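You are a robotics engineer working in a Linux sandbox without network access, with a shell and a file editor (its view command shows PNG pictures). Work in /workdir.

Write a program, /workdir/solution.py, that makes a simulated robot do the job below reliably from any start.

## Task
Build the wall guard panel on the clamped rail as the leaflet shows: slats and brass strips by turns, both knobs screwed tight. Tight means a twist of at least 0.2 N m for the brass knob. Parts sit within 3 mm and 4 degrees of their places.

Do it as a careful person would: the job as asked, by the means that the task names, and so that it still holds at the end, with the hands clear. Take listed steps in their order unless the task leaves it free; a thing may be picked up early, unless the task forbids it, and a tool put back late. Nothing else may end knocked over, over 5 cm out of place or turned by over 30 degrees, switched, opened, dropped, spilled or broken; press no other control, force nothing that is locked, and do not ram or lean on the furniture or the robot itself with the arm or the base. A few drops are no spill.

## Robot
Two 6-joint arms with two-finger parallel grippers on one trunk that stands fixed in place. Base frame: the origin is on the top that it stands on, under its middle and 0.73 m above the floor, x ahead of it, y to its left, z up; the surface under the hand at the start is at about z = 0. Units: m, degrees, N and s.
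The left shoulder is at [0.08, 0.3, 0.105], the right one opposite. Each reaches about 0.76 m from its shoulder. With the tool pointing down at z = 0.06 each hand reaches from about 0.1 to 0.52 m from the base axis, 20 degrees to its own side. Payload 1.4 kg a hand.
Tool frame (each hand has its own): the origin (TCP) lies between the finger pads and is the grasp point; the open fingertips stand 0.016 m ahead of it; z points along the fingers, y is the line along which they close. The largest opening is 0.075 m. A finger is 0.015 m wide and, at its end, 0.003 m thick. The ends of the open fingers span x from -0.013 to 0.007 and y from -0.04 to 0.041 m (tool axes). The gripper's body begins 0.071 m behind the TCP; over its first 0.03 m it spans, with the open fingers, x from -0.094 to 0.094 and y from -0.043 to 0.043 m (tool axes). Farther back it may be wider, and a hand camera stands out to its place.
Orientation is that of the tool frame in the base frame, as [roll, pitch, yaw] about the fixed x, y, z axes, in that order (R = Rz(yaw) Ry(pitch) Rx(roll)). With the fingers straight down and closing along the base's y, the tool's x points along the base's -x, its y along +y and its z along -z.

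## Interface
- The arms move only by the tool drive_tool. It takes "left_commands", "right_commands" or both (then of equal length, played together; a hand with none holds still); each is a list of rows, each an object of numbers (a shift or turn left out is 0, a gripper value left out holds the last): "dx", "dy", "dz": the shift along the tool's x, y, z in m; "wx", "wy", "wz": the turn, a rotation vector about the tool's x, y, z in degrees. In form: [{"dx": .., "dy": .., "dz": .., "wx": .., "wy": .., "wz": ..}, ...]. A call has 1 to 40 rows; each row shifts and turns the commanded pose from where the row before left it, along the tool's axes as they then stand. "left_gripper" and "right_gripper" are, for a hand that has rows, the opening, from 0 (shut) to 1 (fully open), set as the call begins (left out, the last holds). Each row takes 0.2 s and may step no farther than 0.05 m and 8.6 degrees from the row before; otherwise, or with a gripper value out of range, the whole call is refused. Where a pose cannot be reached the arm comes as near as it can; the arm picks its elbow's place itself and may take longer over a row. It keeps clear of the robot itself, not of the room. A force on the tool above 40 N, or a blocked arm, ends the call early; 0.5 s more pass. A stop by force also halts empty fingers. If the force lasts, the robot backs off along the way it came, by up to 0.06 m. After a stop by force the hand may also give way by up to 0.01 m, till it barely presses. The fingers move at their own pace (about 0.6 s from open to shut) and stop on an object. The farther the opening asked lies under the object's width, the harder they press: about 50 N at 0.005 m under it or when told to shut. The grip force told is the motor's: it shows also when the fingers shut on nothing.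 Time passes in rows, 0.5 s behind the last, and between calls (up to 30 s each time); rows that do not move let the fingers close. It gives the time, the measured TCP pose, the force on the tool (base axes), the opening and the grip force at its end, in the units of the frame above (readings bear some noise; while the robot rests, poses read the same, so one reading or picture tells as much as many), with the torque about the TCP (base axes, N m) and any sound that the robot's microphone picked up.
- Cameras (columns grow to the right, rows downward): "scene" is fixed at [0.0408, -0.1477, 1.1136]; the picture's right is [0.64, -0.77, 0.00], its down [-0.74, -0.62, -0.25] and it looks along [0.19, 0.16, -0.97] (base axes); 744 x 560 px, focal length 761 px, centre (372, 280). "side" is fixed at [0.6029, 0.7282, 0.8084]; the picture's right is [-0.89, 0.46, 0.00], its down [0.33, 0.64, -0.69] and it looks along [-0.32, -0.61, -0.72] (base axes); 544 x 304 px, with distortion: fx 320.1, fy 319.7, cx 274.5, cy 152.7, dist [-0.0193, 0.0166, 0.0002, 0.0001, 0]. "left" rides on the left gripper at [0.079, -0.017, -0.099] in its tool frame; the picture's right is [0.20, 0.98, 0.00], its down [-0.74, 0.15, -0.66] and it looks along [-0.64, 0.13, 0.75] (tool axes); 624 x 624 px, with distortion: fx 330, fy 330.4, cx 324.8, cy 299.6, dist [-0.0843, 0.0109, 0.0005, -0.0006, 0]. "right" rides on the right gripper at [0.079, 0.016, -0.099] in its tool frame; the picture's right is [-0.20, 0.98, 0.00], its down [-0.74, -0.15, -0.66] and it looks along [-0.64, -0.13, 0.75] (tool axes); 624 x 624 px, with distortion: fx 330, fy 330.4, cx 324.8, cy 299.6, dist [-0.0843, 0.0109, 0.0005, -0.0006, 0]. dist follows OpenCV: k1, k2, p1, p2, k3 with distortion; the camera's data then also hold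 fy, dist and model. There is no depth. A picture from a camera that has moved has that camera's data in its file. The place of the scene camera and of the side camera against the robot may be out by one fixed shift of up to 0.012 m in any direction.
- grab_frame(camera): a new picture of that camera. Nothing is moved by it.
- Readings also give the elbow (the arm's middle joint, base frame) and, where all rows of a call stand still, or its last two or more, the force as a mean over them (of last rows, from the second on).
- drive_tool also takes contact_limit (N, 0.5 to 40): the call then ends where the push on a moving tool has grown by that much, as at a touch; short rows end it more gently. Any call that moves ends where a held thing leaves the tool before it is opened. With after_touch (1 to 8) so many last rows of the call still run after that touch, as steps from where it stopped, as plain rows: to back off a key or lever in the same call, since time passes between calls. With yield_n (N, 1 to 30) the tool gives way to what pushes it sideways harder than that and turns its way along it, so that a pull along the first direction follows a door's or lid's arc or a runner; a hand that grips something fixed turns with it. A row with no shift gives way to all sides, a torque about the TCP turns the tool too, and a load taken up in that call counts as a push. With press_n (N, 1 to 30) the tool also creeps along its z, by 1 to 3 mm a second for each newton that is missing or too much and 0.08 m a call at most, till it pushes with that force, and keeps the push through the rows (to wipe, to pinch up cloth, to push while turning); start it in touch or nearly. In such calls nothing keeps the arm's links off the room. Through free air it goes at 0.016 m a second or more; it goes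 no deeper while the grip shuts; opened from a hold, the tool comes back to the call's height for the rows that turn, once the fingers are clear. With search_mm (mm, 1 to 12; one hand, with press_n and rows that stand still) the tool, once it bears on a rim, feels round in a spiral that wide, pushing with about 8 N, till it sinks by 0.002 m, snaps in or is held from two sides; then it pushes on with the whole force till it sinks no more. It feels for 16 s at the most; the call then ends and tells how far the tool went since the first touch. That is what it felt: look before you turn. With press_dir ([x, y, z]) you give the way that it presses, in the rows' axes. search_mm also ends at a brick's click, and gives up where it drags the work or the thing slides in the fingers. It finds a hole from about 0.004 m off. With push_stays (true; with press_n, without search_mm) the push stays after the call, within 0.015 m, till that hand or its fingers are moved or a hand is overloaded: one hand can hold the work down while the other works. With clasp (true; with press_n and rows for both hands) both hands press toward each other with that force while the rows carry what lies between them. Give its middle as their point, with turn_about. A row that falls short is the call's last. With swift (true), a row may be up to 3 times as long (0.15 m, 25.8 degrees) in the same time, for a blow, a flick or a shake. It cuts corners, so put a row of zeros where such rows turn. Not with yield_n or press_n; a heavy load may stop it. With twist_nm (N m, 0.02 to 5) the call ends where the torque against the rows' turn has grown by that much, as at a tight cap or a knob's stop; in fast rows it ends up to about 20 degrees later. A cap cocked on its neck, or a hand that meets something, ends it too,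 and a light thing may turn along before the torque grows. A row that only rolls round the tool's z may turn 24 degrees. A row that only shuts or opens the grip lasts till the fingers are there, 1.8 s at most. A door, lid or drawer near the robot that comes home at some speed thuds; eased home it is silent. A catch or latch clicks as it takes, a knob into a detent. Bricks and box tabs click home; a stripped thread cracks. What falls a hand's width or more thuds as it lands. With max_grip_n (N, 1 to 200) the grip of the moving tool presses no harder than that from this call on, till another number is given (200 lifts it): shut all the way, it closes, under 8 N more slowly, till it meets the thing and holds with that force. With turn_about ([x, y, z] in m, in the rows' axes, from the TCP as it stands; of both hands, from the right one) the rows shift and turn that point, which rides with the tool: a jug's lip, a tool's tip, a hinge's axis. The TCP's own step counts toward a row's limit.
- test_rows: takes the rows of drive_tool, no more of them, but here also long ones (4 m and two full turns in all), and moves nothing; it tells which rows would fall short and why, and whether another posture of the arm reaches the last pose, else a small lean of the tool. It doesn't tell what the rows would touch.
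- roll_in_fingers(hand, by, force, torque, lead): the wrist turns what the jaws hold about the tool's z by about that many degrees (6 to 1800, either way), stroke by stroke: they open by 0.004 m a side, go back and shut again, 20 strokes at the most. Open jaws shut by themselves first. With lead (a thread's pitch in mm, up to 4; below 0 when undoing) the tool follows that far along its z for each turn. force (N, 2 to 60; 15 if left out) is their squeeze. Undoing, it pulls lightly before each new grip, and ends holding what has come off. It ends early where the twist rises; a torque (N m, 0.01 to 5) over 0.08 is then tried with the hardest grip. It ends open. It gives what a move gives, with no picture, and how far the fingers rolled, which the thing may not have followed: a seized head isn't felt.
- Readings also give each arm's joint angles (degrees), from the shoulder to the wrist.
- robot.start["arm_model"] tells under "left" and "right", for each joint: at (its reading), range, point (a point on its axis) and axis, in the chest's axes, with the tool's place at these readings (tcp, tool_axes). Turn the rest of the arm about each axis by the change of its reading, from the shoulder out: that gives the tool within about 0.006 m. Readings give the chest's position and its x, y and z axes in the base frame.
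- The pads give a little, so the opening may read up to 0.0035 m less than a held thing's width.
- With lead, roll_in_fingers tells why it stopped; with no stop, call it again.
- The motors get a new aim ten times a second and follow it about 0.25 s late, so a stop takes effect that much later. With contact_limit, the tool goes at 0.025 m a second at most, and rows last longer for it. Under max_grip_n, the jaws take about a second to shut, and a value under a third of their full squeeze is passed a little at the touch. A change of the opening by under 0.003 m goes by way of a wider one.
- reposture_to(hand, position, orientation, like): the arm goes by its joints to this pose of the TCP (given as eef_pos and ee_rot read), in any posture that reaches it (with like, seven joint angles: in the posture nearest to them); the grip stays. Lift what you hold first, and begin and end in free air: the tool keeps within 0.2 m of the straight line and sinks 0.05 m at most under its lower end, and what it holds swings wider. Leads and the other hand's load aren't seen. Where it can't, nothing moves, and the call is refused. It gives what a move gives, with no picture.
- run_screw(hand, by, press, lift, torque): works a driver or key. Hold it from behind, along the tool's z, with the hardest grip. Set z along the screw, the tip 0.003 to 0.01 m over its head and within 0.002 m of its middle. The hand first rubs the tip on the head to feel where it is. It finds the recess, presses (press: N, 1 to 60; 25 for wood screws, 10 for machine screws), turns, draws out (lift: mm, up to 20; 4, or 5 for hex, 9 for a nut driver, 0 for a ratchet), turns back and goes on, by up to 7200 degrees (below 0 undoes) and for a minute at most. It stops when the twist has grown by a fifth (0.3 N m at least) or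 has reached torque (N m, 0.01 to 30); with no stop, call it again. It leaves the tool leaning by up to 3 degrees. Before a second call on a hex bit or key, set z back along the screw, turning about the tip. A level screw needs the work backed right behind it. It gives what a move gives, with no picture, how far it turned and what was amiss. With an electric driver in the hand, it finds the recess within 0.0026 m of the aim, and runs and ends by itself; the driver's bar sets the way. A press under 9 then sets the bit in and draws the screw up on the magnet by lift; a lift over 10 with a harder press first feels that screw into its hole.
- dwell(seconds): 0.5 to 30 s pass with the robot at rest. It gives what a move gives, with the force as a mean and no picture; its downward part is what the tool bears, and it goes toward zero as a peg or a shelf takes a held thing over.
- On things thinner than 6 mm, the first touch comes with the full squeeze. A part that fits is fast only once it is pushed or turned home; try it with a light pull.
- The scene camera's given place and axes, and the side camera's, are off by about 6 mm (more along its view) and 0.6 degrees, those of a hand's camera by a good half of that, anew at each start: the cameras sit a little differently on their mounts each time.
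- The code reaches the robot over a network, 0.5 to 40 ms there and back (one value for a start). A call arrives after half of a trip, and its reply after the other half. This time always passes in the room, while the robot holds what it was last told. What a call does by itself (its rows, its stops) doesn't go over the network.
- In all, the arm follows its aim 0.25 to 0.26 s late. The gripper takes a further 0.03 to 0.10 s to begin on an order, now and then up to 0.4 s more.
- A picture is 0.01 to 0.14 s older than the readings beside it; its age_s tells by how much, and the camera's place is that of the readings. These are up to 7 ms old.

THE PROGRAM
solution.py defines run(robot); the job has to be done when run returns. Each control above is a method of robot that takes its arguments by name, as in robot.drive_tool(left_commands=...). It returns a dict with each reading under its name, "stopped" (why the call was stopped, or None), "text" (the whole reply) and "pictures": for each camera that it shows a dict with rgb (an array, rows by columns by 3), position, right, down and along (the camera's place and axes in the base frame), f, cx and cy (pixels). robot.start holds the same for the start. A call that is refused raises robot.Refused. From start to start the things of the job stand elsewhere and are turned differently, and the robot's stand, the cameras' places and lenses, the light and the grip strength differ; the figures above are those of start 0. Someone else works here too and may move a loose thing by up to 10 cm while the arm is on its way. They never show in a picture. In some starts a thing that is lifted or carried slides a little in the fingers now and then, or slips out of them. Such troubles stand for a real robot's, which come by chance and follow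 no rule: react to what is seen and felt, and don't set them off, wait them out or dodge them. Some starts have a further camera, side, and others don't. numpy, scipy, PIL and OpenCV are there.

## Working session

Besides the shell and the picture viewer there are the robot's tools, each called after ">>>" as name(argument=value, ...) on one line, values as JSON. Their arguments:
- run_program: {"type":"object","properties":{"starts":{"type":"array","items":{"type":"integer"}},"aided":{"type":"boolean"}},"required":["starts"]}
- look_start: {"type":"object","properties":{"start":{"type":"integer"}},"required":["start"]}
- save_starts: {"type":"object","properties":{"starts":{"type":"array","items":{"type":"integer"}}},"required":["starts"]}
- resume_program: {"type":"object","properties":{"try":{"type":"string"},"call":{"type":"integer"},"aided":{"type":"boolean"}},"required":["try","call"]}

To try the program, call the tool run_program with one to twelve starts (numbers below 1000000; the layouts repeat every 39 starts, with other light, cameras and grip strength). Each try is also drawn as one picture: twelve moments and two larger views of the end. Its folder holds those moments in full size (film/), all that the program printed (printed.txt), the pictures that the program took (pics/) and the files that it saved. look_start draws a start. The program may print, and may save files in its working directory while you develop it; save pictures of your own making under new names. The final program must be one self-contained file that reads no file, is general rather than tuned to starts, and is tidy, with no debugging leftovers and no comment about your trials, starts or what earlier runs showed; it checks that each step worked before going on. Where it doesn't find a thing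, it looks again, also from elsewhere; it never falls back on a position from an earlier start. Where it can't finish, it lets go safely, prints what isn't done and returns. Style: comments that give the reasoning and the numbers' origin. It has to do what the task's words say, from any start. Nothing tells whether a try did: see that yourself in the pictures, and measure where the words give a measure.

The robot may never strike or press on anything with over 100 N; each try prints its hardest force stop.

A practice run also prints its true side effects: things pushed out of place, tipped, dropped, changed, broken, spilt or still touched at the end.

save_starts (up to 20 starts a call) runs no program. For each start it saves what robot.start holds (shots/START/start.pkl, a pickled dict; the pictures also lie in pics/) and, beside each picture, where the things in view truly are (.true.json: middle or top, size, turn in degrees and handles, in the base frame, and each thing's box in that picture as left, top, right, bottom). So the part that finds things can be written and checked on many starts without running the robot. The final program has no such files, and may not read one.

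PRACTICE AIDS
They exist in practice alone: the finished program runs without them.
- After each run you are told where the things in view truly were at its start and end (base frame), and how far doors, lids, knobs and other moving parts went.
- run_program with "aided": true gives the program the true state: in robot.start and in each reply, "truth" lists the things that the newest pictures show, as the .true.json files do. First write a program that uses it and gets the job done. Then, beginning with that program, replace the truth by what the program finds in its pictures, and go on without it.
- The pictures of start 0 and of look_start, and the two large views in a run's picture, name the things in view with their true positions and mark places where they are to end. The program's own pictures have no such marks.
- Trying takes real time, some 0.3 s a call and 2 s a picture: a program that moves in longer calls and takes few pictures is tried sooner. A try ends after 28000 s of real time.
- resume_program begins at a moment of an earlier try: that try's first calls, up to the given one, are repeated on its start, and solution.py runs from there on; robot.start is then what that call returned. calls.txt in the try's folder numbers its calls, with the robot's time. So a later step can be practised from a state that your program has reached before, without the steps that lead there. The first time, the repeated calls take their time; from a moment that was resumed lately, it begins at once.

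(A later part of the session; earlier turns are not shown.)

```bash
cd /workdir; sed -n '/take  knob/,$p' runs/020_start5/notes.txt | cut -c1-170
```

```text
 272  509s take  knob [-51. -11.  10.] l3.0(t35/35 u1 w26 fall0) 0.76/84 e0.00/0 [-0.   0.   0.   0.7 -0.5  0.2] l0.8
 276  517s grip  l w25.7 g56 F[-0.2  0.6  0.4] T[ 1 -3 -2]
 283  526s wide  0.76 0.70 0.67/88 e0.00/0 [ 1.5  1.1 -8.9  0.3 -0.9  1.2]
 283  526s load  l w25.7 g56 F[ 1.  -1.3  1.9] T[-3  5 -4] 0.67/88 e0.00/0 [-0.   0.6 -0.1  0.4 -0.7  1.1] l0.6 r0.9 s1.2
 288  531s wide  0.77 0.69 0.66/86 e0.00/0 [ 4.2  5.2  2.5  0.  -0.4 -1.3]
 288  531s load  l w25.7 g56 F[-1.5  0.7 -2.7] T[-3 -4  2] 0.66/86 e0.00/0 [ 0.1 -0.  -0.  -0.8 -0.6  0.4] l0.4 r0.9 s1.0
 288  531s lined [-1.3 -0.1 -2.1]
 290  537s tip   [ 0.  -0.4 -0.5 -0.2  0.5  5.6] l w25.7 g56 F[ 0.  -2.2  1.2] T[37 12  3]
 293  537s wide  0.79 0.55 0.52/94 e0.00/0 [ 12.7 -10.7  -5.1   7.    3.   -3.2]
 293  537s load  l w25.7 g56 F[ 0.  -2.2  1.2] T[37 12  3] 0.52/94 e0.00/0 [-0.5  1.9 -0.1 -2.9 -1.5  0.9] l0.4 r0.9 s1.0
 293  537s on    [-3.6 -0.6 -0.7] [1.5 0.4]
 294  545s turn  [-0.3 -0.4  1.1 -0.5  1.9  5.3] l w25.4 g56 F[-0.2  0.7  1.4] T[-1 26  5]
 297  545s wide  0.79 0.70 0.67/115 e0.00/0 [-2.8 -5.1 -7.5  2.2 -6.1 -1.1]
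 297  545s load  l w25.4 g56 F[-0.2  0.7  1.4] T[-1 26  5] 0.67/115 e0.00/0 [-1.5 -0.6  0.1  2.6 -5.2 -0.8] l1.0 r0.9 s1.2
 297  545s on    [ 1.3 -0.3 -1.8] [-0.4  0. ]
 298  549s pull  [ 1.1  1.  -1.1 -0.1  0.4  1.4] l w25.7 g56 F[-0.5 -1.5 -6. ] T[ -3 -17  -2]
 301  549s wide  0.81 0.75 0.72/120 e0.00/0 [-2.1 -7.4 -8.4 -1.4 -1.8 -2.1]
 301  549s load  l w25.7 g56 F[-0.5 -1.5 -6. ] T[ -3 -17  -2] 0.72/120 e0.00/0 [-1.  -0.1 -0.1  0.  -2.  -1.5] l1.1 r0.9 s1.2
 301  549s on    [ 1.4 -1.6 -2.2] [ 0.6 -0. ]
 306  557s wide  0.81 0.76 0.73/147 e0.00/0 [ 1.5  2.2  0.3  0.4 -1.5 -2.9]
 306  557s seat  l w36.7 g0 F[ 0.5 -0.5 -1.2] T[ 2 -1 -1] 0.73/147 e0.00/0 [ 0.9  2.3  1.1  0.3 -1.3 -2.8] l1.0 r0.8
SNAP 306
 306  557s screw l w36.7 g0 F[ 0.5 -0.5 -1.2] T[ 2 -1 -1] 124 [[-41.3  18.9  68.3  75.3 -48.  -67.8]
 [-12.8  20.4  66.1  78.   48.5  70.5]]
 313  572s wide  0.74 0.68 0.65/78 e0.00/0 [-1.8 -1.2  2.5 -0.7  1.9  0.4]
 313  572s knob  0.65/78 e0.00/0 [-0.3 -0.9  7.9] l1.0 r1.3
 315  579s turn  0 0.01 26.5mm 0.05 [ 0.6 -0.1  0.5  0.6  1.6  0.7] l w26.5 g6 F[-1.8  0.2  0.3] T[ 0 -1  4]
 317  585s back  -0.0 -0.03 [ 0.  -0.1  0.   1.1  1.   0.8]
 319  592s turn  1 -0.02 26.5mm 0.02 [ 0.1 -0.4  0.3  0.8 -0.4  0.6] l w26.5 g11 F[-0.7 -0.6 -0.6] T[-4 -2  2]
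 321  598s back  0.02 -0.02 [ 0.  -0.   0.1 -0.3 -0.2 -0.9]
 323  604s turn  2 0.02 26.1mm 0.02 [ 0.3 -0.4  0.5  0.6  1.   0.7] l w26.5 g15 F[-0.9  0.3  0.1] T[-8 -1  1]
 325  610s back  0.03 -0.0 [ 0.2  0.1  0.1 -0.1  0.7 -0.2]
 327  617s turn  3 -0.03 26.5mm 0.07 [ 0.2 -0.2  0.2  0.8  1.1 -0.1] l w26.5 g6 F[-1.2  0.  -0.6] T[ 1 -4  6]
 329  622s back  -0.01 0.0 [ 0.1 -0.1 -0.3  0.5 -1.2  0.1]
 331  622s wide  0.78 0.62 0.59/80 e0.00/0 [-0.7 -3.  -0.6 -0.1  1.6 -1.1]
 331  622s knob  0.59/80 e0.00/0 [-0.7 -0.7  6.4] l2.4 r1.3
 333  630s turn  4 -0.03 26.1mm 0.05 [ 0.3 -0.2  0.5  0.5  0.9  0.2] l w26.1 g12 F[-1.1  0.1  0.4] T[ 0 12  4]
 335  636s back  0.05 -0.04 [-0.   0.  -0.1  0.6 -0.2 -0.8]
 337  643s turn  5 -0.06 25.7mm 0.05 [ 0.3 -0.   0.4  0.7  0.6 -0.4] l w25.7 g11 F[-1.8 -0.4  1.4] T[-1  0  4]
 339  649s back  0.03 0.02 [-0.2  0.2 -0.1 -0.5 -0.7 -0.3]
 341  655s turn  6 0.02 26.1mm 0.03 [ 0.8 -0.2  0.7  0.6  1.3 -0.8] l w25.7 g11 F[-0.9 -0.4  0.5] T[-3  2  2]
 343  661s back  0.02 0.02 [ 0.  -0.1  0.1  0.1  0.5 -0.2]
 345  668s turn  7 -0.04 26.1mm 0.0 [ 0.3 -0.   0.   0.3  0.1 -0.8] l w25.7 g11 F[-0.7  0.4 -0.5] T[ 2 -6  0]
 347  674s back  -0.0 -0.0 [ 0.1  0.1  0.2 -0.6  0.1 -0.1]
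 349  674s wide  0.75 0.69 0.66/80 e0.00/0 [-0.7 -3.5 -2.   0.2  1.3 -2.4]
 349  674s knob  0.66/80 e0.00/0 [-0.9 -0.7  4.7] l2.4 r1.3
 351  681s turn  8 0.0 26.1mm 0.04 [ 0.3 -0.2  0.3  0.9  0.5 -1. ] l w26.1 g7 F[-0.4  0.2 -0.3] T[ 0 -2  4]
 353  687s back  0.03 -0.02 [ 0.  -0.2 -0.1  0.1 -0.1 -0.2]
 355  693s turn  9 -0.01 26.1mm 0.01 [ 0.1 -0.1  0.4  0.7  1.  -0.2] l w26.1 g13 F[ 0.7 -0.4  0.6] T[-1 -1  1]
 357  699s back  -0.03 -0.04 [ 0.  -0.1  0.   0.5  0.9 -0.1]
 359  706s turn  10 0.06 26.5mm 0.11 [ 0.2  0.1  0.3  1.1 -0.  -0.4] l w26.5 g8 F[-2.1 -1.5 -0.4] T[  4 -11  10]
 361  712s back  0.02 -0.05 [-0.  -0.   0.1 -0.5 -0.9 -0.5]
 363  718s turn  11 0.03 26.5mm 0.01 [ 0.5 -0.1  0.5  0.7  1.4 -1.1] l w26.5 g6 F[ 1.4 -0.6  0.8] T[2 9 2]
 365  724s back  -0.04 -0.01 [ 0.1 -0.   0.1  0.6  1.5 -0.6]
 367  724s wide  0.79 0.67 0.64/81 e0.00/0 [-0.9 -1.1  0.4  0.9  1.9 -1.5]
 367  724s knob  0.64/81 e0.00/0 [-1.  -0.7  3.1] l1.2 r1.1
 369  731s turn  12 -0.02 26.5mm 0.06 [ 0.5 -0.2  0.1  0.9  0.4 -0.9] l w26.5 g10 F[-1.2  0.1  1. ] T[ 0 -6  5]
 371  737s back  0.02 -0.01 [-0.2  0.1 -0.2 -0.1 -0.5  0. ]
 373  743s turn  13 -0.0 26.1mm 0.02 [ 0.4 -0.   0.   0.9  0.9 -0.8] l w26.1 g15 F[-1.9  0.2  0.3] T[-3 -2  1]
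 375  749s back  0.01 -0.01 [-0.   0.1  0.1  0.7 -0.   0.3]
 377  755s turn  14 0.01 26.1mm 0.03 [0.4 0.  0.2 0.7 0.6 0.1] l w26.1 g14 F[-0.5 -0.4  0.1] T[2 1 3]
 379  761s back  0.03 -0.03 [ 0.  -0.   0.  -0.2 -0.6 -0.1]
 381  768s turn  15 0.02 25.7mm 0.03 [ 0.3 -0.1 -0.1  0.7  0.3 -0.9] l w25.7 g12 F[-2.5 -0.5  0.3] T[ -2 -14   2]
 383  774s back  0.0 -0.05 [-0.1  0.   0.   0.2  0.2  0. ]
 385  774s wide  0.84 0.65 0.62/82 e0.00/0 [-3.4 -0.1  4.3  1.4  2.4 -1.8]
 385  774s knob  0.62/82 e0.00/0 [-1.1 -0.8  1.3] l2.4 r1.1
 387  782s turn  16 -0.05 25.7mm 0.01 [ 0.6  0.   0.3 -0.3  0.7  0.1] l w26.5 g12 F[1.8 0.  1.9] T[-1  9  2]
 389  788s back  -0.03 -0.04 [ 0.1 -0.  -0.2  0.6 -0.7  0. ]
 391  794s turn  17 0.01 26.1mm 0.11 [ 0.4  0.1  0.2  0.3  0.8 -0. ] l w26.5 g11 F[-1.4  0.   0.3] T[ 0 -6 10]
 393  800s back  0.01 -0.02 [ 0.3  0.2 -0.  -0.7  0.4 -0.8]
 395  807s turn  18 -0.0 26.1mm 0.07 [ 0.5 -0.2  0.4  0.6  1.1 -0.1] l w26.5 g10 F[0.  0.5 0.2] T[4 4 7]
 397  813s back  0.05 0.0 [-0.1  0.3 -0.2  0.7 -0.2 -0.7]
 399  819s turn  19 0.01 26.1mm 0.08 [ 0.8  0.3  0.7 -0.4  2.2 -0.5] l w26.5 g11 F[-1.9 -0.5 -0.4] T[  2 -17   7]
 401  825s back  0.03 -0.03 [ 0.  -0.1 -0.1  0.1  1.2 -0. ]
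 403  825s knob  0.79/88 e0.00/0 [-1.2 -0.8  1. ] l2.3 r1.1
 405  832s turn  20 0.04 26.1mm 0.1 [ 0.3  0.2  0.7  0.9 -0.   0.8] l w26.5 g10 F[ 1.8 -0.3  1.5] T[ 5  1 11]
 407  838s back  -0.03 -0.02 [-0.2 -0.2  0.2  0.5 -0.3  0.7]
 409  844s turn  21 0.04 26.1mm 0.06 [ 0.5 -0.1  0.5  0.5  0.9 -0.3] l w26.5 g11 F[-0.4 -0.8 -0.5] T[3 8 6]
 411  850s back  -0.01 -0.01 [-0.   0.  -0.2  0.8 -0.  -1.1]
 413  856s turn  22 0.0 26.1mm 0.05 [ 0.6  0.3  0.7  0.6  0.4 -0.7] l w26.5 g10 F[ 0.1 -1.   0.2] T[4 1 5]
 415  862s back  0.04 0.0 [-0.   0.  -0.1 -0.2 -0.3  0.4]
 417  869s turn  23 0.05 26.1mm 0.06 [ 0.6  0.4  0.8  0.5  0.4 -0.2] l w26.5 g11 F[-0.8 -0.5  0.2] T[ 2 -2  6]
 419  875s back  -0.01 -0.02 [ 0.  -0.1  0.1 -0.9  0.9  0.1]
 421  875s wide  0.83 0.72 0.69/82 e0.00/0 [-6.3  2.2 -0.9  1.7  2.6 -0.7]
 421  875s knob  0.69/82 e0.00/0 [-1.2 -0.8  1. ] l2.1 r1.1
 423  882s turn  24 0.02 26.1mm 0.06 [ 0.3  0.3  0.7  0.8 -0.1  0.3] l w26.5 g10 F[-0.2 -0.8 -1.4] T[2 1 6]
 425  888s back  0.03 -0.01 [ 0.1 -0.1  0.2  1.  -1.1 -0.4]
 427  895s turn  25 0.01 26.1mm 0.1 [ 0.3  0.2  0.5  0.5  0.8 -0.1] l w26.5 g10 F[-1.  -0.5  0. ] T[2 5 9]
 429  901s back  0.0 -0.01 [ 0.1 -0.1 -0.1 -0.   0.1 -0.3]
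 431  908s turn  26 0.0 26.1mm 0.08 [0.8 0.2 0.7 0.5 2.7 0.1] l w26.5 g10 F[0.6 0.5 0.5] T[1 3 8]
 433  914s back  -0.01 -0.03 [-0.   0.  -0.2 -0.4  0.1 -0. ]
 435  920s turn  27 0.05 26.1mm 0.06 [ 0.6  0.6  0.7 -0.1  0.2  0.5] l w26.1 g11 F[ 2.1 -0.2  0.6] T[1 8 7]
 437  926s back  -0.02 0.02 [-0.1 -0.   0.   0.4  0.9 -0.3]
 439  926s wide  0.84 0.71 0.68/83 e0.00/0 [-5.1  0.8 -3.1  1.7  2.4 -0.6]
 439  926s knob  0.68/83 e0.00/0 [-1.3 -0.9  1. ] l1.8 r1.4
 441  934s turn  28 0.04 26.1mm 0.07 [ 1.   0.6  1.   0.3  2.5 -0.3] l w26.1 g10 F[ 0.5 -0.5  0.1] T[6 3 7]
 443  939s back  0.02 -0.03 [-0.  -0.   0.2  0.1  0.9  0.2]
 445  946s turn  29 0.09 26.1mm 0.08 [0.5 0.4 0.7 0.4 0.9 1.1] l w26.1 g10 F[ 0.2  0.4 -0.3] T[2 3 8]
 447  952s back  0.04 -0.03 [ 0.1  0.2  0.1  0.4 -0.5 -0.1]
 449  959s turn  30 0.06 26.1mm 0.06 [0.4 0.3 0.6 0.9 0.6 0.7] l w26.1 g11 F[0.3 0.1 1.3] T[1 1 6]
 451  964s back  0.07 -0.03 [-0.   0.  -0.1 -0.4  1.   0.7]
 453  972s turn  31 0.07 26.1mm 0.05 [ 0.6 -0.1  0.6  0.5  0.4  0.7] l w26.1 g10 F[ 0.6 -0.6 -0.6] T[-1  3  5]
 455  978s back  0.01 -0.05 [-0.1  0.   0.1  0.1  0.9  0.1]
 457  978s knob  0.77/87 e0.00/0 [-1.3 -0.9  1.1] l2.4 r1.4
 459  984s turn  32 0.07 25.7mm 0.12 [0.2 0.2 0.3 1.  0.3 0.2] l w26.5 g10 F[-1.5  0.9 -1. ] T[ 3 -5 11]
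 461  990s back  0.03 -0.01 [0.2 0.1 0.1 0.6 0.2 0.5]
 463  998s turn  33 0.04 26.1mm 0.07 [0.5 0.3 0.4 0.7 1.  0.1] l w26.1 g10 F[ 1.6 -0.2  0.1] T[-1  7  8]
 465 1003s back  -0.0 0.02 [ 0.1 -0.  -0.  -0.4 -1.  -0.8]
 467 1010s turn  34 0.1 25.7mm 0.05 [ 0.6  0.1  0.4  0.6  1.  -0.5] l w26.1 g10 F[-0.8 -0.6 -0.4] T[5 1 5]
 469 1016s back  -0.02 -0.02 [-0.2  0.1  0.   0.5  1.4 -0.6]
 471 1022s turn  35 0.05 25.7mm 0.09 [ 0.9  0.6  0.9  0.5  3.7 -0.3] l w26.1 g10 F[1.4 1.1 3.5] T[ 3  0 10]
 473 1028s back  -0.01 -0.05 [ 0.2 -0.  -0.3 -1.  -0.2 -0.2]
 475 1028s wide  0.83 0.66 0.63/82 e0.00/0 [-5.7  2.6  4.7  1.9  2.9 -0.8]
 475 1028s knob  0.63/82 e0.00/0 [-1.3 -0.9  1. ] l2.4 r1.4
 477 1036s turn  36 0.06 25.7mm 0.15 [ 0.6  0.7  0.3  0.9  1.4 -0.6] l w26.5 g10 F[-2.4 -0.7 -0.7] T[ 3 -1 14]
 479 1042s back  0.02 -0.04 [-0.1  0.1  0.   0.7  0.5  0.8]
 481 1049s turn  37 0.1 25.7mm 0.08 [ 0.3  0.2  0.3  0.5 -0.3 -0. ] l w26.1 g10 F[-0.4 -0.9  0.2] T[3 5 8]
 483 1054s back  0.02 -0.02 [-0.1 -0.2 -0.  -0.   0.1 -1.1]
 485 1062s turn  38 0.06 25.7mm 0.08 [ 0.7  0.8  0.4  0.5  1.4 -0.5] l w26.1 g10 F[-0.6 -0.1  0.9] T[ 3 -2  8]
 487 1067s back  0.01 -0.03 [ 0.2 -0.   0.1 -0.5 -0.6 -0.5]
 489 1074s turn  39 0.07 25.7mm 0.1 [ 0.4  0.4  0.5  0.6  0.5 -0.7] l w26.1 g8 F[-0.6 -1.4  0.4] T[ 4  4 10]
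 491 1080s back  0.01 -0.01 [ 0.   0.1  0.2 -0.5 -0.2  1.2]
 493 1084s tight 1 0.08 [-0.1 -0.3  0.3  0.7  1.2  2.1] l w26.1 g18 F[-0.3 -0.4  1.9] T[3 3 8]
 494 1087s tight 2 0.09 [ 0.  -0.5  0.8  1.3  1.5  1.9] l w26.1 g19 F[ 0.5 -0.4  1.9] T[5 3 9]
 495 1090s tight 3 0.08 [ 0.1 -0.6  1.   1.8  1.5  2.1] l w26.1 g19 F[ 0.1 -0.9  0.5] T[ 5 -2  8]
 496 1092s tight 4 0.06 [ 0.3 -0.4  0.7  2.2  1.6  2.1] l w26.1 g19 F[ 0.5 -0.2  0.8] T[-2 -2  6]
 497 1095s tight 5 0.07 [ 0.1 -0.3  0.9  1.7  0.9  2. ] l w25.7 g17 F[ 0.3 -0.2  0.8] T[-5 -2  7]
 498 1098s tight 6 -0.0 [-0.1 -0.3  0.7  2.4  1.   1.8] l w25.7 g16 F[-0.2  0.1  0.5] T[-6 -8  0]
 499 1101s tight 7 0.1 [-0.1 -0.6  0.9  2.5  0.9  1.9] l w25.7 g17 F[ 0.4 -1.2  1.6] T[ 4  2 10]
 500 1103s tight 8 0.08 [-0.4 -0.7  1.2  2.5  0.5  1.8] l w25.7 g17 F[ 0.7 -0.5 -1.5] T[-2 -5  8]
SNAP 502
DONE
END 502 1107.3 127 103 331 MB
```

```bash
cd /workdir && ls runs/020_start5/ | head -50; cat runs/020_start5/printed.txt | head; for s in 0 1 14 21 27; do echo == $s; sed -n '/take  knob/,/screw/p' runs/020_start$s/notes.txt | grep -E ' (take|grip|tip|on|turn|pull|seat|screw|set) |Setback' | cut -c1-150; done
```

```text
calls.txt
film
film.png
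log.pkl
n0057_take.jpg
n0069_load.jpg
n0076_seat.jpg
n0083_take.jpg
n0095_load.jpg
n0100_load.jpg
n0108_load.jpg
n0120_seat.jpg
n0127_take.jpg
n0137_load.jpg
n0143_load.jpg
n0151_load.jpg
n0164_seat.jpg
n0170_take.jpg
n0181_load.jpg
n0190_load.jpg
n0196_load.jpg
n0205_load.jpg
n0215_load.jpg
n0233_load.jpg
n0240_load.jpg
n0246_load.jpg
n0251_load.jpg
n0256_load.jpg
n0266_seat.jpg
n0272_take.jpg
n0283_load.jpg
n0288_load.jpg
n0293_load.jpg
n0297_load.jpg
n0301_load.jpg
n0306_seat.jpg
n0313_knob.jpg
n0331_knob.jpg
n0349_knob.jpg
n0367_knob.jpg
n0385_knob.jpg
n0403_knob.jpg
n0421_knob.jpg
n0439_knob.jpg
n0457_knob.jpg
n0475_knob.jpg
notes.txt
pics
printed.txt
snap120.pkl
 [-12.8  20.4  66.1  78.   48.5  70.5]]
DONE
END 502 1107.3 127 103 331 MB
== 0
 218  416s take  knob [-52.  74.  12.] r2.8(t47/35 u1 w26 fall0) 0.57/81 e0.00/0 [0. 0. 0. 0. 0. 0.] r1.4
Setback: the knob is not where it was
 277  547s take  knob [ -61. -112.   10.] r2.8(t35/35 u1 w26 fall0) 0.80/87 e0.00/0 [ 0.   0.  -0.  -0.   0.1  0.1] r1.4
 282  556s grip  r w25.5 g50 F[ 0.1 -0.3  0. ] T[0 3 0]
 297  576s tip   [ 0.7 -0.5 -0.4  1.1  0.7  4.9] r w25.5 g50 F[0.9 0.8 3. ] T[-5 27 -3]
 300  576s on    [ 0.5  0.1 -1.5] [-0.4 -0.5]
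 301  585s turn  [ 0.4 -0.9  0.7  1.2  0.   4.4] r w25.2 g50 F[-0.1 -1.2 -0.2] T[-24  -5  -3]
 304  585s on    [ 0.3  0.2 -1.3] [-0.1 -0.5]
 305  588s pull  [-0.9  1.5 -0.6  0.3 -0.1  1. ] r w25.2 g50 F[ 0.2 -1.2 -5.1] T[ 5 -5 -5]
 308  588s on    [-0.7  0.1 -1.1] [1.  0.4]
 313  596s seat  r w36.3 g0 F[ 0.4 -1.8 -0.3] T[0 4 2] 0.78/113 e0.00/0 [ 1.9  2.3  0.4 -0.5  0.4 -1.7] r0.9 l1.0
 313  596s screw r w36.3 g0 F[ 0.4 -1.8 -0.3] T[0 4 2] 128 [[ 17.6  14.   74.4  79.6 -49.2 -75.1]
== 1
 311  600s take  knob [-141.   17.   14.] l2.5(t21/40 u1 w26 fall0) 0.79/80 e0.00/0 [-0.   0.  -0.  -0.1  0.   0.1] l1.0
 314  606s grip  l w25.2 g59 F[ 0.5 -0.2  0.4] T[-4 -3  0]
 328  629s tip   [ 0.2 -0.6 -0.6 -0.8  0.6  5.9] l w25.4 g60 F[-0.5 -1.3  2.3] T[32 18 -2]
 331  629s on    [-0.2  0.6 -1. ] [ 0.  -0.2]
 332  637s turn  [-0.3 -0.5  1.  -0.9  1.7  5.7] l w25.2 g60 F[-0.5  0.1  1. ] T[-3 14  1]
 335  637s on    [-0.2  1.1 -1.3] [-0.3 -1.1]
 336  641s pull  [ 1.   1.4 -0.6 -0.3  0.2  1.5] l w25.2 g60 F[-1.2 -1.  -5.5] T[  7 -39  -6]
 339  641s on    [-0.2  1.1 -1.2] [ 0.6 -1.3]
 344  648s seat  l w36.2 g0 F[-0.1  0.1 -0.6] T[-3 -1 -4] 0.80/134 e0.00/0 [ 1.9  1.2 -2.6 -0.4  0.8 -1.5] l1.0 r1.9
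 344  648s screw l w36.2 g0 F[-0.1  0.1 -0.6] T[-3 -1 -4] 124 [[-41.3  18.7  68.6  75.1 -47.9 -67.6]
== 14
 201  394s take  knob [-125.  -67.   16.] l2.8(t35/35 u1 w26 fall0) 0.81/88 e0.00/0 [-0.   0.  -0.   0.5 -0.1  0.1] l0.7
 204  401s grip  l w25.9 g60 F[-0.5  0.7  0.1] T[-4  2  0]
 218  424s tip   [-0.5 -0.9 -0.3  0.7 -0.4  4.8] l w25.9 g60 F[ 1.1 -1.3  2.1] T[15 21 -1]
 221  424s on    [-0.  -1.  -1.2] [0.2 0.5]
 222  433s turn  [-0.5 -0.3  1.2  0.7 -0.1  4.4] l w25.9 g60 F[ 1.  -1.4  1.1] T[-3 26  5]
 225  433s on    [-1.7  4.7 -1.4] [ 4.4 -3.9]
 226  436s pull  [ 1.   1.  -0.8  1.2  0.1  0.8] l w25.9 g60 F[-0.9 -1.6 -8.9] T[  8 -36  -7]
 229  436s on    [-2.1  5.4 -1.2] [ 5.  -3.8]
 234  444s seat  l w35.9 g0 F[-0.3  0.5  0.1] T[ 0 -3  0] 0.77/145 e0.00/0 [ 2.   2.  -2.  -0.4  1.4 -1.4] l0.6 r0.5
 234  444s screw l w35.9 g0 F[-0.3  0.5  0.1] T[ 0 -3  0] 108 [[-34.9  -1.2  85.5  79.4 -26.  -57.2]
== 21
 420  890s take  knob [-120.   27.   16.] r2.9(t35/35 u1 w26 fall0) 0.82/78 e0.00/0 [-0.  -0.  -0.  -0.1  0.3  0.2] r0.9
 423  896s grip  r w25.2 g54 F[ 0.6 -0.5 -0.5] T[ 1  1 -1]
 437  915s tip   [ 0.8 -0.3 -0.  -1.3  0.6  6.4] r w25.2 g54 F[1.1 0.9 2.7] T[ 0 15  0]
 440  915s on    [-0.1 -0.3 -1.2] [-0.3 -0.4]
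 441  923s turn  [ 0.2 -0.6  0.7  0.2 -0.4  6. ] r w25.2 g54 F[-0.6 -0.8  1.7] T[-13   7   1]
 444  923s on    [-2.1  0.5 -1.3] [ 0.8 -0.4]
 445  927s pull  [-0.8  1.5 -0.4  0.3 -0.   1.8] r w25.2 g54 F[-0.8 -2.  -5.3] T[12 -9  1]
 448  927s on    [-2.3  0.4 -1.4] [2.1 0.4]
 453  935s seat  r w36.0 g0 F[ 0.2  0.1 -0.3] T[-4  0  1] 0.80/146 e0.00/0 [ 1.3  3.5 -1.7 -1.3  0.3 -1.8] r0.4 l0.5
 453  935s screw r w36.0 g0 F[ 0.2  0.1 -0.3] T[-4  0  1] 120 [[ 15.5  21.1  65.4  75.3 -47.8 -66.8]
== 27
 229  462s take  knob [-139.  -67.   14.] l2.5(t18/40 u1 w26 fall0) 0.76/80 e0.00/0 [-0.  -0.  -0.1 -0.2  0.   0.1] l1.3
 232  469s grip  l w25.3 g51 F[0.2 0.7 1.2] T[-2  0  0]
 246  491s tip   [-0.6 -0.4  0.2  0.4 -0.6  4. ] l w25.2 g51 F[ 1.2 -0.4  0.9] T[7 7 2]
 249  491s on    [-1.8 -1.5 -0.6] [-0.1  0.4]
 250  500s turn  [-0.2 -0.1  1.  -0.3  0.8  3.5] l w25.2 g51 F[-2.  -0.7 -1.4] T[-4 17  1]
 253  500s on    [ 0.8 -2.1 -1.6] [-1.   2.2]
 254  503s pull  [ 0.6  1.7 -0.5  1.1  0.2  0.8] l w25.2 g51 F[-0.5 -2.5 -5.9] T[ 11 -19  -5]
 257  503s on    [ 1.  -2.5 -1.5] [0.1 3. ]
 262  510s seat  l w36.2 g0 F[-1.  -0.1 -0.3] T[ 1 -4  1] 0.69/154 e0.00/0 [ 1.   2.4 -0.1  0.7 -1.3 -2.7] l1.2 r1.1
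 262  510s screw l w36.2 g0 F[-1.  -0.1 -0.3] T[ 1 -4  1] 116 [[-31.   16.6  67.6  78.5 -37.1 -63.5]
```

```bash
cd /workdir && for s in 0 1 21; do echo == $s; sed -n '/screw /,$p' runs/020_start$s/notes.txt | grep -E ' (turn|tight|knob) ' | awk '{ if ($3=="turn") printf "%s:%s/%s ", $4,$7,$5; else if ($3=="knob") {sub(/.*e0.00\/0/,""); printf "\n  K%s ", $0} else {printf "\n%s", $0} }' | cut -c1-150; echo; done; for s in 14 27; do echo == $s; sed -n '/screw /,$p' runs/020_start$s/notes.txt | grep -vE ' (back|wide) ' | cut -c1-150 | head -32; done
```

```text
== 0

  K [-0.4  0.8  8.7] r2.1 l0.4 0:0.06/0.02 1:0.06/-0.01 2:0.03/0.04 3:0.03/-0.03 
  K [-0.4  1.2  7. ] r2.1 l0.6 4:0.04/-0.04 5:0.08/0.02 6:0.04/0.01 7:0.06/-0.0 
  K [-0.4  1.4  5.1] r2.1 l0.6 8:0.01/-0.03 9:0.03/0.02 10:0.01/-0.03 11:-0.0/-0.02 
  K [-0.4  1.7  3.5] r0.9 l0.8 12:-0.04/-0.02 13:-0.02/-0.03 14:0.0/-0.03 15:-0.02/-0.02 
  K [-0.6  2.3  3. ] r2.3 l1.1 16:0.05/0.03 17:0.07/0.04 18:0.01/-0.03 19:0.03/-0.03 
  K [-0.8  2.6  2.9] r2.2 l0.9 20:-0.01/-0.01 21:0.0/-0.02 22:0.02/-0.04 23:0.03/-0.01 
  K [-0.9  2.9  3. ] r2.4 l0.9 24:0.03/0.0 25:0.01/-0.01 26:-0.01/-0.03 27:0.01/-0.01 
  K [-0.8  3.2  3.1] r2.2 l0.9 28:-0.01/-0.01 29:-0.01/-0.04 30:-0.02/0.0 31:0.04/-0.02 
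  K [-0.8  3.4  3.1] r2.3 l0.7 32:0.01/-0.03 33:-0.05/-0.01 34:0.03/-0.04 35:0.02/-0.01 
  K [-0.8  3.5  3.1] r2.4 l0.6 36:0.04/-0.06 37:0.01/-0.0 38:0.0/0.03 39:-0.01/-0.03 
 502 1132s tight 1 -0.01 [ 0.3 -0.1  0.4 -0.4  0.8  1.8] r w26.1 g17 F[-0.4 -0.6  0.8] T[ 3 -3 -1]
 503 1135s tight 2 -0.02 [ 0.3 -0.3  0.5 -0.3  1.2  1.7] r w25.5 g19 F[ 1.  -0.1  0.9] T[ 1  7 -2]
 504 1138s tight 3 0.11 [-0.  -0.3  0.8 -0.3  1.8  1.8] r w25.5 g18 F[ 0.7 -0.6  1.5] T[ 2  5 11]
 505 1140s tight 4 0.13 [ 0.  -0.3  1.1 -0.2  2.   1.5] r w25.8 g19 F[-0.6 -1.  -0.1] T[ 0 -1 13]
 506 1143s tight 5 0.12 [ 0.1 -0.7  1.   0.1  2.2  1.5] r w26.1 g20 F[ 1.4  0.1 -0.3] T[ 2  8 12]
 507 1146s tight 6 0.09 [ 0.2 -0.6  1.5  0.1  2.1  1.5] r w26.1 g21 F[ 0.9 -1.2  1.6] T[-1  9  9]
 508 1149s tight 7 0.08 [-0.3 -0.6  1.2  0.3  2.1  1.1] r w26.1 g21 F[2.2 1.  0.5] T[ 0 12  8]
 509 1151s tight 8 0.02 [-0.6 -0.4  1.   0.2  1.8  0.8] r w26.1 g21 F[0.  0.6 0.9] T[-2 -2  2]

== 1

  K [-0.3  0.7  9. ] l0.9 r1.4 0:0.04/0.01 1:0.01/-0.03 2:0.05/0.03 3:0.06/-0.04 
  K [-0.3  0.7  7.3] l0.9 r1.2 4:-0.0/-0.04 5:0.03/-0.01 6:0.05/-0.04 7:0.01/-0.03 
  K [-1.  -0.8  5.8] l1.1 r1.2 8:0.08/-0.01 9:0.07/-0.07 10:0.01/-0.06 11:0.05/-0.0 
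  K [-1.1 -0.8  4.2] l0.7 r1.1 12:0.01/-0.02 13:0.06/-0.03 14:-0.05/0.0 15:0.04/-0.02 
  K [-1.2 -0.9  2.6] l0.6 r1.0 16:0.01/-0.04 17:0.09/-0.04 18:0.16/0.06 19:0.05/0.01 
  K [-1.3 -0.8  2.1] l1.0 r1.2 20:0.09/-0.05 21:0.06/-0.03 22:0.04/-0.03 23:0.09/-0.06 
  K [-1.4 -0.9  2.1] l1.1 r1.2 24:0.08/-0.03 25:0.08/-0.04 26:0.06/-0.07 27:0.06/-0.06 
  K [-1.5 -1.   2.1] l0.9 r1.3 28:0.07/-0.06 29:-0.02/0.0 30:0.11/-0.05 31:0.03/-0.03 
  K [-1.6 -1.1  2.1] l1.1 r1.3 32:-0.02/-0.05 33:0.0/-0.06 34:-0.02/-0.04 35:0.04/-0.01 
  K [-1.7 -1.2  2.1] l0.7 r1.3 36:0.01/-0.03 37:0.06/-0.02 38:0.02/-0.02 39:0.04/-0.04 
 531 1177s tight 1 0.01 [ 0.6 -0.2  0.5  0.8  1.3 -0.6] l w25.6 g16 F[ 0.6 -1.2  0.5] T[10  9  1]
 532 1180s tight 2 0.16 [ 0.3 -0.1  1.1  1.3  1.9 -0.3] l w25.6 g16 F[ 0.2 -0.9  2.2] T[-9 -3 16]
 533 1182s tight 3 0.12 [ 0.3 -0.1  1.   1.1  1.4 -0.6] l w25.8 g17 F[-0.1 -0.8  0.9] T[-4  0 12]
 534 1185s tight 4 0.12 [ 0.4 -0.1  1.4  1.3  1.4 -0.7] l w26.0 g18 F[-0.5 -0.2  1.4] T[-1 -3 12]
 535 1188s tight 5 0.05 [ 0.1 -0.2  1.3  1.7  0.9 -0.8] l w26.2 g19 F[ 0.2 -0.7  0.7] T[ 2 -3  5]
 536 1190s tight 6 0.09 [ 0.1 -0.1  1.3  2.2  1.3 -0.7] l w26.2 g19 F[-1.   1.1  0.3] T[-6 -5  9]
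 537 1193s tight 7 -0.01 [ 0.1 -0.3  1.1  1.8 -0.3 -1.2] l w26.0 g18 F[ 1.   1.1 -0.4] T[-8 -4 -1]
 538 1195s tight 8 0.04 [ 0.3 -0.1  1.2  2.5  0.2 -0.9] l w25.8 g17 F[ 1.3 -0.5  0.5] T[-1 -2  4]

== 21

  K [-0.8  0.2  7.8] r0.4 l0.5 0:0.01/-0.02 1:0.08/0.02 2:0.06/0.04 3:0.02/0.01 
  K [-0.5  0.2  5.9] r0.8 l0.5 4:0.01/-0.07 5:0.06/-0.0 6:0.02/-0.06 7:0.02/-0.0 
  K [-0.4  0.1  4.4] r0.8 l0.3 8:0.03/0.01 9:0.02/0.01 10:0.04/-0.05 11:0.03/-0.02 
  K [-0.2  0.1  2.7] r1.2 l1.0 12:0.02/0.01 13:0.04/0.04 14:0.03/-0.02 15:0.03/0.01 
  K [-0.2  0.2  2.6] r0.9 l1.0 16:0.06/0.04 17:0.08/0.04 18:0.08/0.04 19:0.1/0.03 
  K [-0.2  0.1  2.1] r0.8 l1.1 20:0.08/0.03 21:0.14/0.06 22:0.08/0.04 23:0.05/0.05 
  K [ 0.2 -4.   1.9] r1.0 l0.6 24:0.08/0.08 25:0.08/0.04 26:0.1/0.02 27:0.13/0.06 
  K [-0.  -4.   2.1] r1.0 l0.5 28:0.12/0.02 29:0.1/0.04 30:0.08/0.05 31:0.08/0.05 
  K [-0.  -4.1  2.1] r1.0 l0.3 32:0.1/0.01 33:0.06/-0.04 34:0.09/0.02 35:0.08/0.03 
  K [-0.  -4.1  2. ] r1.0 l0.6 36:0.1/0.03 37:0.03/-0.0 38:0.08/-0.03 39:-0.01/0.02 
 643 1456s tight 1 0.2 [ 0.7  0.2  1.1 -2.1  2.4  0.8] r w25.6 g16 F[1.9 0.2 2.5] T[ 4  5 20]
 644 1459s tight 2 0.1 [ 0.7 -0.2  1.1 -1.8  2.5  0.3] r w26.0 g18 F[ 0.  -0.7 -0.2] T[ 5  0 10]
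 645 1462s tight 3 0.05 [ 0.4 -0.2  1.2 -1.2  2.2  0.1] r w26.2 g18 F[1.1 0.1 0. ] T[4 0 5]
 646 1464s tight 4 0.09 [ 0.2 -0.2  1.4 -1.4  2.4  0.1] r w26.2 g19 F[ 2.   0.2 -0.2] T[0 0 9]
 647 1467s tight 5 0.07 [-0.1 -0.1  1.4 -0.8  2.1 -0.3] r w26.2 g19 F[-0.5 -0.1  0.2] T[ 4 -2  7]
 648 1470s tight 6 -0.0 [-0.1 -0.3  1.  -0.8  0.9 -0.3] r w26.0 g18 F[ 2.1  0.7 -0.1] T[ 0 10 -1]
 649 1472s tight 7 -0.02 [-0.2 -0.1  0.6 -0.5  1.  -0.6] r w25.6 g16 F[0.4 0.6 0.7] T[ -5 -10  -2]
 650 1475s tight 8 0.07 [-0.2 -0.3  1.4 -0.6  1.8 -0.5] r w25.6 g16 F[1.5 0.3 0.7] T[-2 -5  7]

== 14
 234  444s screw l w35.9 g0 F[-0.3  0.5  0.1] T[ 0 -3  0] 108 [[-34.9  -1.2  85.5  79.4 -26.  -57.2]
 [-20.   -0.9  85.1  80.   26.3  58.5]]
 243  462s knob  0.68/128 e0.00/0 [ 0.5 -0.3  8.3] l0.4 r0.7
 245  468s turn  0 -0.02 26.5mm 0.03 [ 0.  -0.3  0.4  0.8  0.4 -0.5] l w26.2 g9 F[-0.8 -0.4  0.5] T[ 1 -8  3]
 249  479s turn  1 0.03 26.7mm 0.05 [ 0.1 -0.4  0.6  0.9  0.4 -0.5] l w26.7 g8 F[-0.3 -0.5  1.7] T[0 7 5]
 253  490s turn  2 0.07 25.9mm 0.05 [ 0.1 -0.2  0.3  0.2  0.1 -0.5] l w25.9 g8 F[-0.4 -0.2  0.4] T[-6 -2  5]
 257  501s turn  3 -0.03 26.7mm 0.06 [ 0.4 -0.1  0.5  0.8  0.8 -0.6] l w26.7 g13 F[ 0.3 -0.4  0.5] T[-4 10  6]
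 261  506s knob  0.67/132 e0.00/0 [ 0.3 -0.3  6.8] l1.2 r0.8
 263  513s turn  4 0.0 26.2mm 0.04 [-0.4 -0.2  0.5  1.  -0.2 -0.1] l w25.9 g8 F[ 0.2 -1.8 -0.2] T[-2  8  4]
 267  524s turn  5 -0.0 26.7mm 0.04 [-0.  -0.1  0.5  0.8  0.4 -0.6] l w26.7 g10 F[-0.8  0.1  0.1] T[-2 -9  4]
 271  535s turn  6 -0.03 26.2mm 0.02 [-0.1 -0.2  0.3  1.2 -0.8 -0.1] l w25.9 g8 F[-1.2 -0.5  0.3] T[-5 -3  2]
 275  546s turn  7 -0.02 26.5mm 0.03 [ 0.3 -0.4  0.4  0.8 -0.2  0.1] l w26.5 g10 F[-0.2  0.7 -0.4] T[ 4 -4  3]
 279  551s knob  0.69/127 e0.00/0 [ 0.1 -0.3  5.5] l0.9 r0.7
 281  558s turn  8 0.0 25.9mm 0.06 [ 0.1 -0.3  0.3  0.5 -0.8  0.1] l w25.9 g11 F[-1.9  0.   0.2] T[-3 -9  6]
 285  569s turn  9 0.0 26.5mm 0.09 [ 0.2 -0.2  0.3  0.8  0.8 -0.4] l w26.5 g10 F[ 0.6 -0.6  1.1] T[3 6 9]
 289  580s turn  10 -0.0 26.2mm 0.03 [ 0.1 -0.2  0.6  0.9  0.3 -0.6] l w25.9 g12 F[-0.2  0.4 -0.3] T[-4  5  3]
 293  592s turn  11 0.02 26.2mm 0.02 [ 0.2 -0.5  0.7  0.8 -0.1 -0.3] l w26.2 g12 F[ 1.  -1.   0.2] T[1 7 2]
 297  597s knob  0.74/132 e0.00/0 [-0.  -0.5  4.1] l0.8 r0.7
 299  603s turn  12 -0.02 26.5mm 0.06 [-0.1 -0.6  0.7  0.6  0.   0.4] l w25.9 g11 F[-0.3 -0.2  0.8] T[ 3 13  6]
 303  614s turn  13 0.01 26.5mm 0.05 [ 0.3 -0.4  0.7  0.7 -0.2 -0.4] l w26.5 g10 F[ 1.4 -1.1  0.5] T[4 4 5]
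 307  626s turn  14 -0.02 25.9mm 0.08 [ 0.1 -0.3  0.6  0.9  1.2  0.5] l w25.9 g11 F[-2.1 -0.1 -0.9] T[ 1 -9  8]
 311  637s turn  15 0.02 26.5mm 0.02 [ 0.1 -0.2  0.7  0.7  0.7 -0.3] l w26.5 g12 F[-0.6  0.7  0.5] T[ 0 -3  2]
 315  642s knob  0.70/128 e0.00/0 [-0.1 -0.6  2.7] l1.2 r0.8
 317  650s turn  16 -0.01 25.9mm -0.01 [-0.2 -0.3  0.5  0.8  0.1  0.5] l w25.7 g10 F[-0.6 -0.3  0.5] T[-2  6 -1]
 321  660s turn  17 0.01 26.5mm 0.02 [ 0.  -0.4  0.4  0.8  0.1  0.4] l w26.5 g10 F[-0.3 -0.3 -1. ] T[ 2 -9  2]
 325  671s turn  18 -0.02 26.5mm 0.03 [-0.3 -0.4  0.6  1.  -0.2  0.8] l w25.7 g11 F[ 0.  -0.3  0.4] T[-4  2  3]
 329  682s turn  19 0.06 26.5mm 0.1 [ 0.8 -0.1  1.4  0.5  2.1 -0.4] l w26.5 g11 F[-1.   0.7 -1.2] T[ 4 -1 10]
 333  687s knob  0.76/118 e0.00/0 [-0.1 -0.5  1.4] l0.7 r0.8
   STOP 335 stopped in row 8 (left hand): the held thing left the tool; the commanded pose is now the measured one
Setback: the left arm was stopped: stopped in row 8 (left hand): the held thing left the tool; the commanded pose is now the measured one
   at 337
 392  794s again | 0.89/1182 e0.98/60 0.97/1062 e0.97/64 0.86/1186 e1.00/39 0.91/1049 e0.97/38 0.93/1033 e0.97/39 0.91/1133 e0.98/71 0.98/1092 e0.98/3
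== 27
 262  510s screw l w36.2 g0 F[-1.  -0.1 -0.3] T[ 1 -4  1] 116 [[-31.   16.6  67.6  78.5 -37.1 -63.5]
 [-10.4  15.7  68.8  77.   36.6  61.6]]
 269  525s knob  0.49/138 e0.00/0 [ 0.3 -1.   8.6] l1.0 r1.8
 271  532s turn  0 -0.02 26.2mm 0.05 [ 0.7  0.5  0.3  0.1  1.6 -1.3] l w26.1 g12 F[0.7 0.9 2. ] T[ 3 -9  5]
 275  544s turn  1 -0.01 25.8mm 0.04 [-0.  -0.3  0.3  0.3  0.5  1. ] l w25.8 g13 F[-1.1  0.   0.5] T[-3 15  4]
 279  555s turn  2 0.04 26.1mm 0.02 [ 0.6  0.2  0.4  0.2  0.4 -0.8] l w26.0 g13 F[-0.4 -0.3 -1.8] T[-1 -3  2]
 283  567s turn  3 0.01 26.2mm 0.04 [0.4 0.1 0.8 0.3 0.7 0.6] l w26.2 g13 F[-1.1 -0.5  0.5] T[-5 10  4]
 287  572s knob  0.63/139 e0.00/0 [ 0.1 -0.9  7.1] l1.5 r1.6
 289  579s turn  4 0.04 26.4mm 0.01 [ 0.5  0.1  0.3  0.5 -0.8 -0.7] l w26.4 g14 F[ 0.3 -0.2  0.4] T[-7 -8  1]
 293  591s turn  5 -0.01 26.7mm 0.03 [ 0.6  0.2  0.5  0.4  0.2 -0.8] l w26.7 g7 F[ 0.4 -0.2 -1.1] T[-3  7  3]
 297  602s turn  6 -0.02 26.4mm 0.06 [ 0.5  0.2  0.7  0.4  1.3 -1.2] l w26.4 g9 F[-0.4 -0.6  0.5] T[-3  7  6]
 301  614s turn  7 -0.03 26.0mm 0.04 [ 0.2  0.3  0.3  0.5  0.6 -0.1] l w25.8 g11 F[-2.4  0.2 -0.5] T[-4 -2  3]
 305  620s knob  0.49/139 e0.00/0 [-0.  -0.9  5.6] l1.6 r1.5
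 307  627s turn  8 0.04 26.1mm 0.02 [ 0.3  0.5  0.1  0.5  1.4 -0.7] l w26.0 g6 F[-1.3 -0.6 -1.8] T[ 0 -4  2]
 311  638s turn  9 0.01 26.0mm 0.02 [ 0.2  0.   0.1  0.6  0.6 -1.1] l w26.0 g13 F[-0.5 -0.8  0.5] T[-2  6  2]
 315  650s turn  10 0.02 26.2mm 0.04 [ 0.4  0.2  0.6  0.2  1.3 -1.1] l w26.2 g13 F[-0.5 -0.5 -0.3] T[-1  7  4]
 319  662s turn  11 -0.0 26.4mm 0.07 [ 0.1  0.5  0.2  0.9  0.1 -0.2] l w26.4 g13 F[-3.  -0.9  0.5] T[ 5 -4  6]
 323  667s knob  0.53/138 e0.00/0 [-0.1 -0.9  4.1] l1.5 r1.4
 325  674s turn  12 -0.02 26.4mm 0.01 [0.6 0.6 0.2 0.  1.6 0.2] l w26.4 g13 F[-0.5 -0.1 -1.9] T[ 0 -1  1]
 329  686s turn  13 -0.01 26.2mm -0.01 [-0.2  0.1  0.3  0.8 -0.4  1.1] l w25.8 g10 F[-0.4 -0.4  0.9] T[ 6 -3 -1]
 333  697s turn  14 0.05 25.8mm 0.05 [ 0.3  0.5  0.3  0.9 -0.2 -0.2] l w25.8 g13 F[-2.4 -1.1 -1.2] T[ -1 -19   5]
 337  709s turn  15 -0.0 26.0mm 0.01 [ 0.4  0.4  0.2  0.7 -0.3 -1.6] l w26.0 g13 F[-1.2 -0.6 -0.4] T[ 1 -5  1]
 341  714s knob  0.58/144 e0.00/0 [-0.3 -0.9  2.5] l1.2 r1.3
 343  721s turn  16 0.01 26.1mm 0.05 [ 0.1  0.5  0.2  0.5  0.8 -0.6] l w26.0 g14 F[-1.4  0.6 -0.1] T[ 2 -9  5]
 347  733s turn  17 -0.02 26.6mm -0.05 [ 0.9  1.   0.1 -0.6  1.1 -2.3] l w26.2 g7 F[-2.7 -0.8 -2.9] T[ 1 -6 -6]
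 351  745s turn  18 -0.03 25.8mm 0.08 [ 0.6  1.   0.6 -0.4  1.6 -0.5] l w26.6 g10 F[-2.3 -0.9 -1.1] T[ 1 -8  7]
 355  757s turn  19 -0.01 26.4mm 0.08 [ 0.7  0.7  0.9  0.3  2.  -0.2] l w26.6 g9 F[ 1.  -0.2  1.9] T[ 8 -2  8]
 359  762s knob  0.79/122 e0.00/0 [-0.4 -0.9  1.7] l1.5 r1.4
 361  769s turn  20 -0.01 26.4mm 0.1 [ 0.7  0.3  1.  -0.6  2.2 -0.6] l w26.6 g9 F[-1.7  1.   0.1] T[ 1 -1  9]
 365  781s turn  21 0.02 26.7mm 0.06 [ 0.4  0.4  0.2  0.2  2.1 -0.8] l w26.6 g10 F[-1.8  0.2  0.8] T[ 3 -3  5]
 369  793s turn  22 0.03 26.4mm 0.05 [ 0.1  0.3  0.3  0.   2.  -0.9] l w26.6 g9 F[-0.5  0.3  0.9] T[3 5 5]
 373  804s turn  23 0.01 26.4mm 0.11 [-0.1  0.3  0.4  0.7  0.8 -1.3] l w26.4 g10 F[-2.8 -0.2  0.7] T[ 1 -2 10]
```

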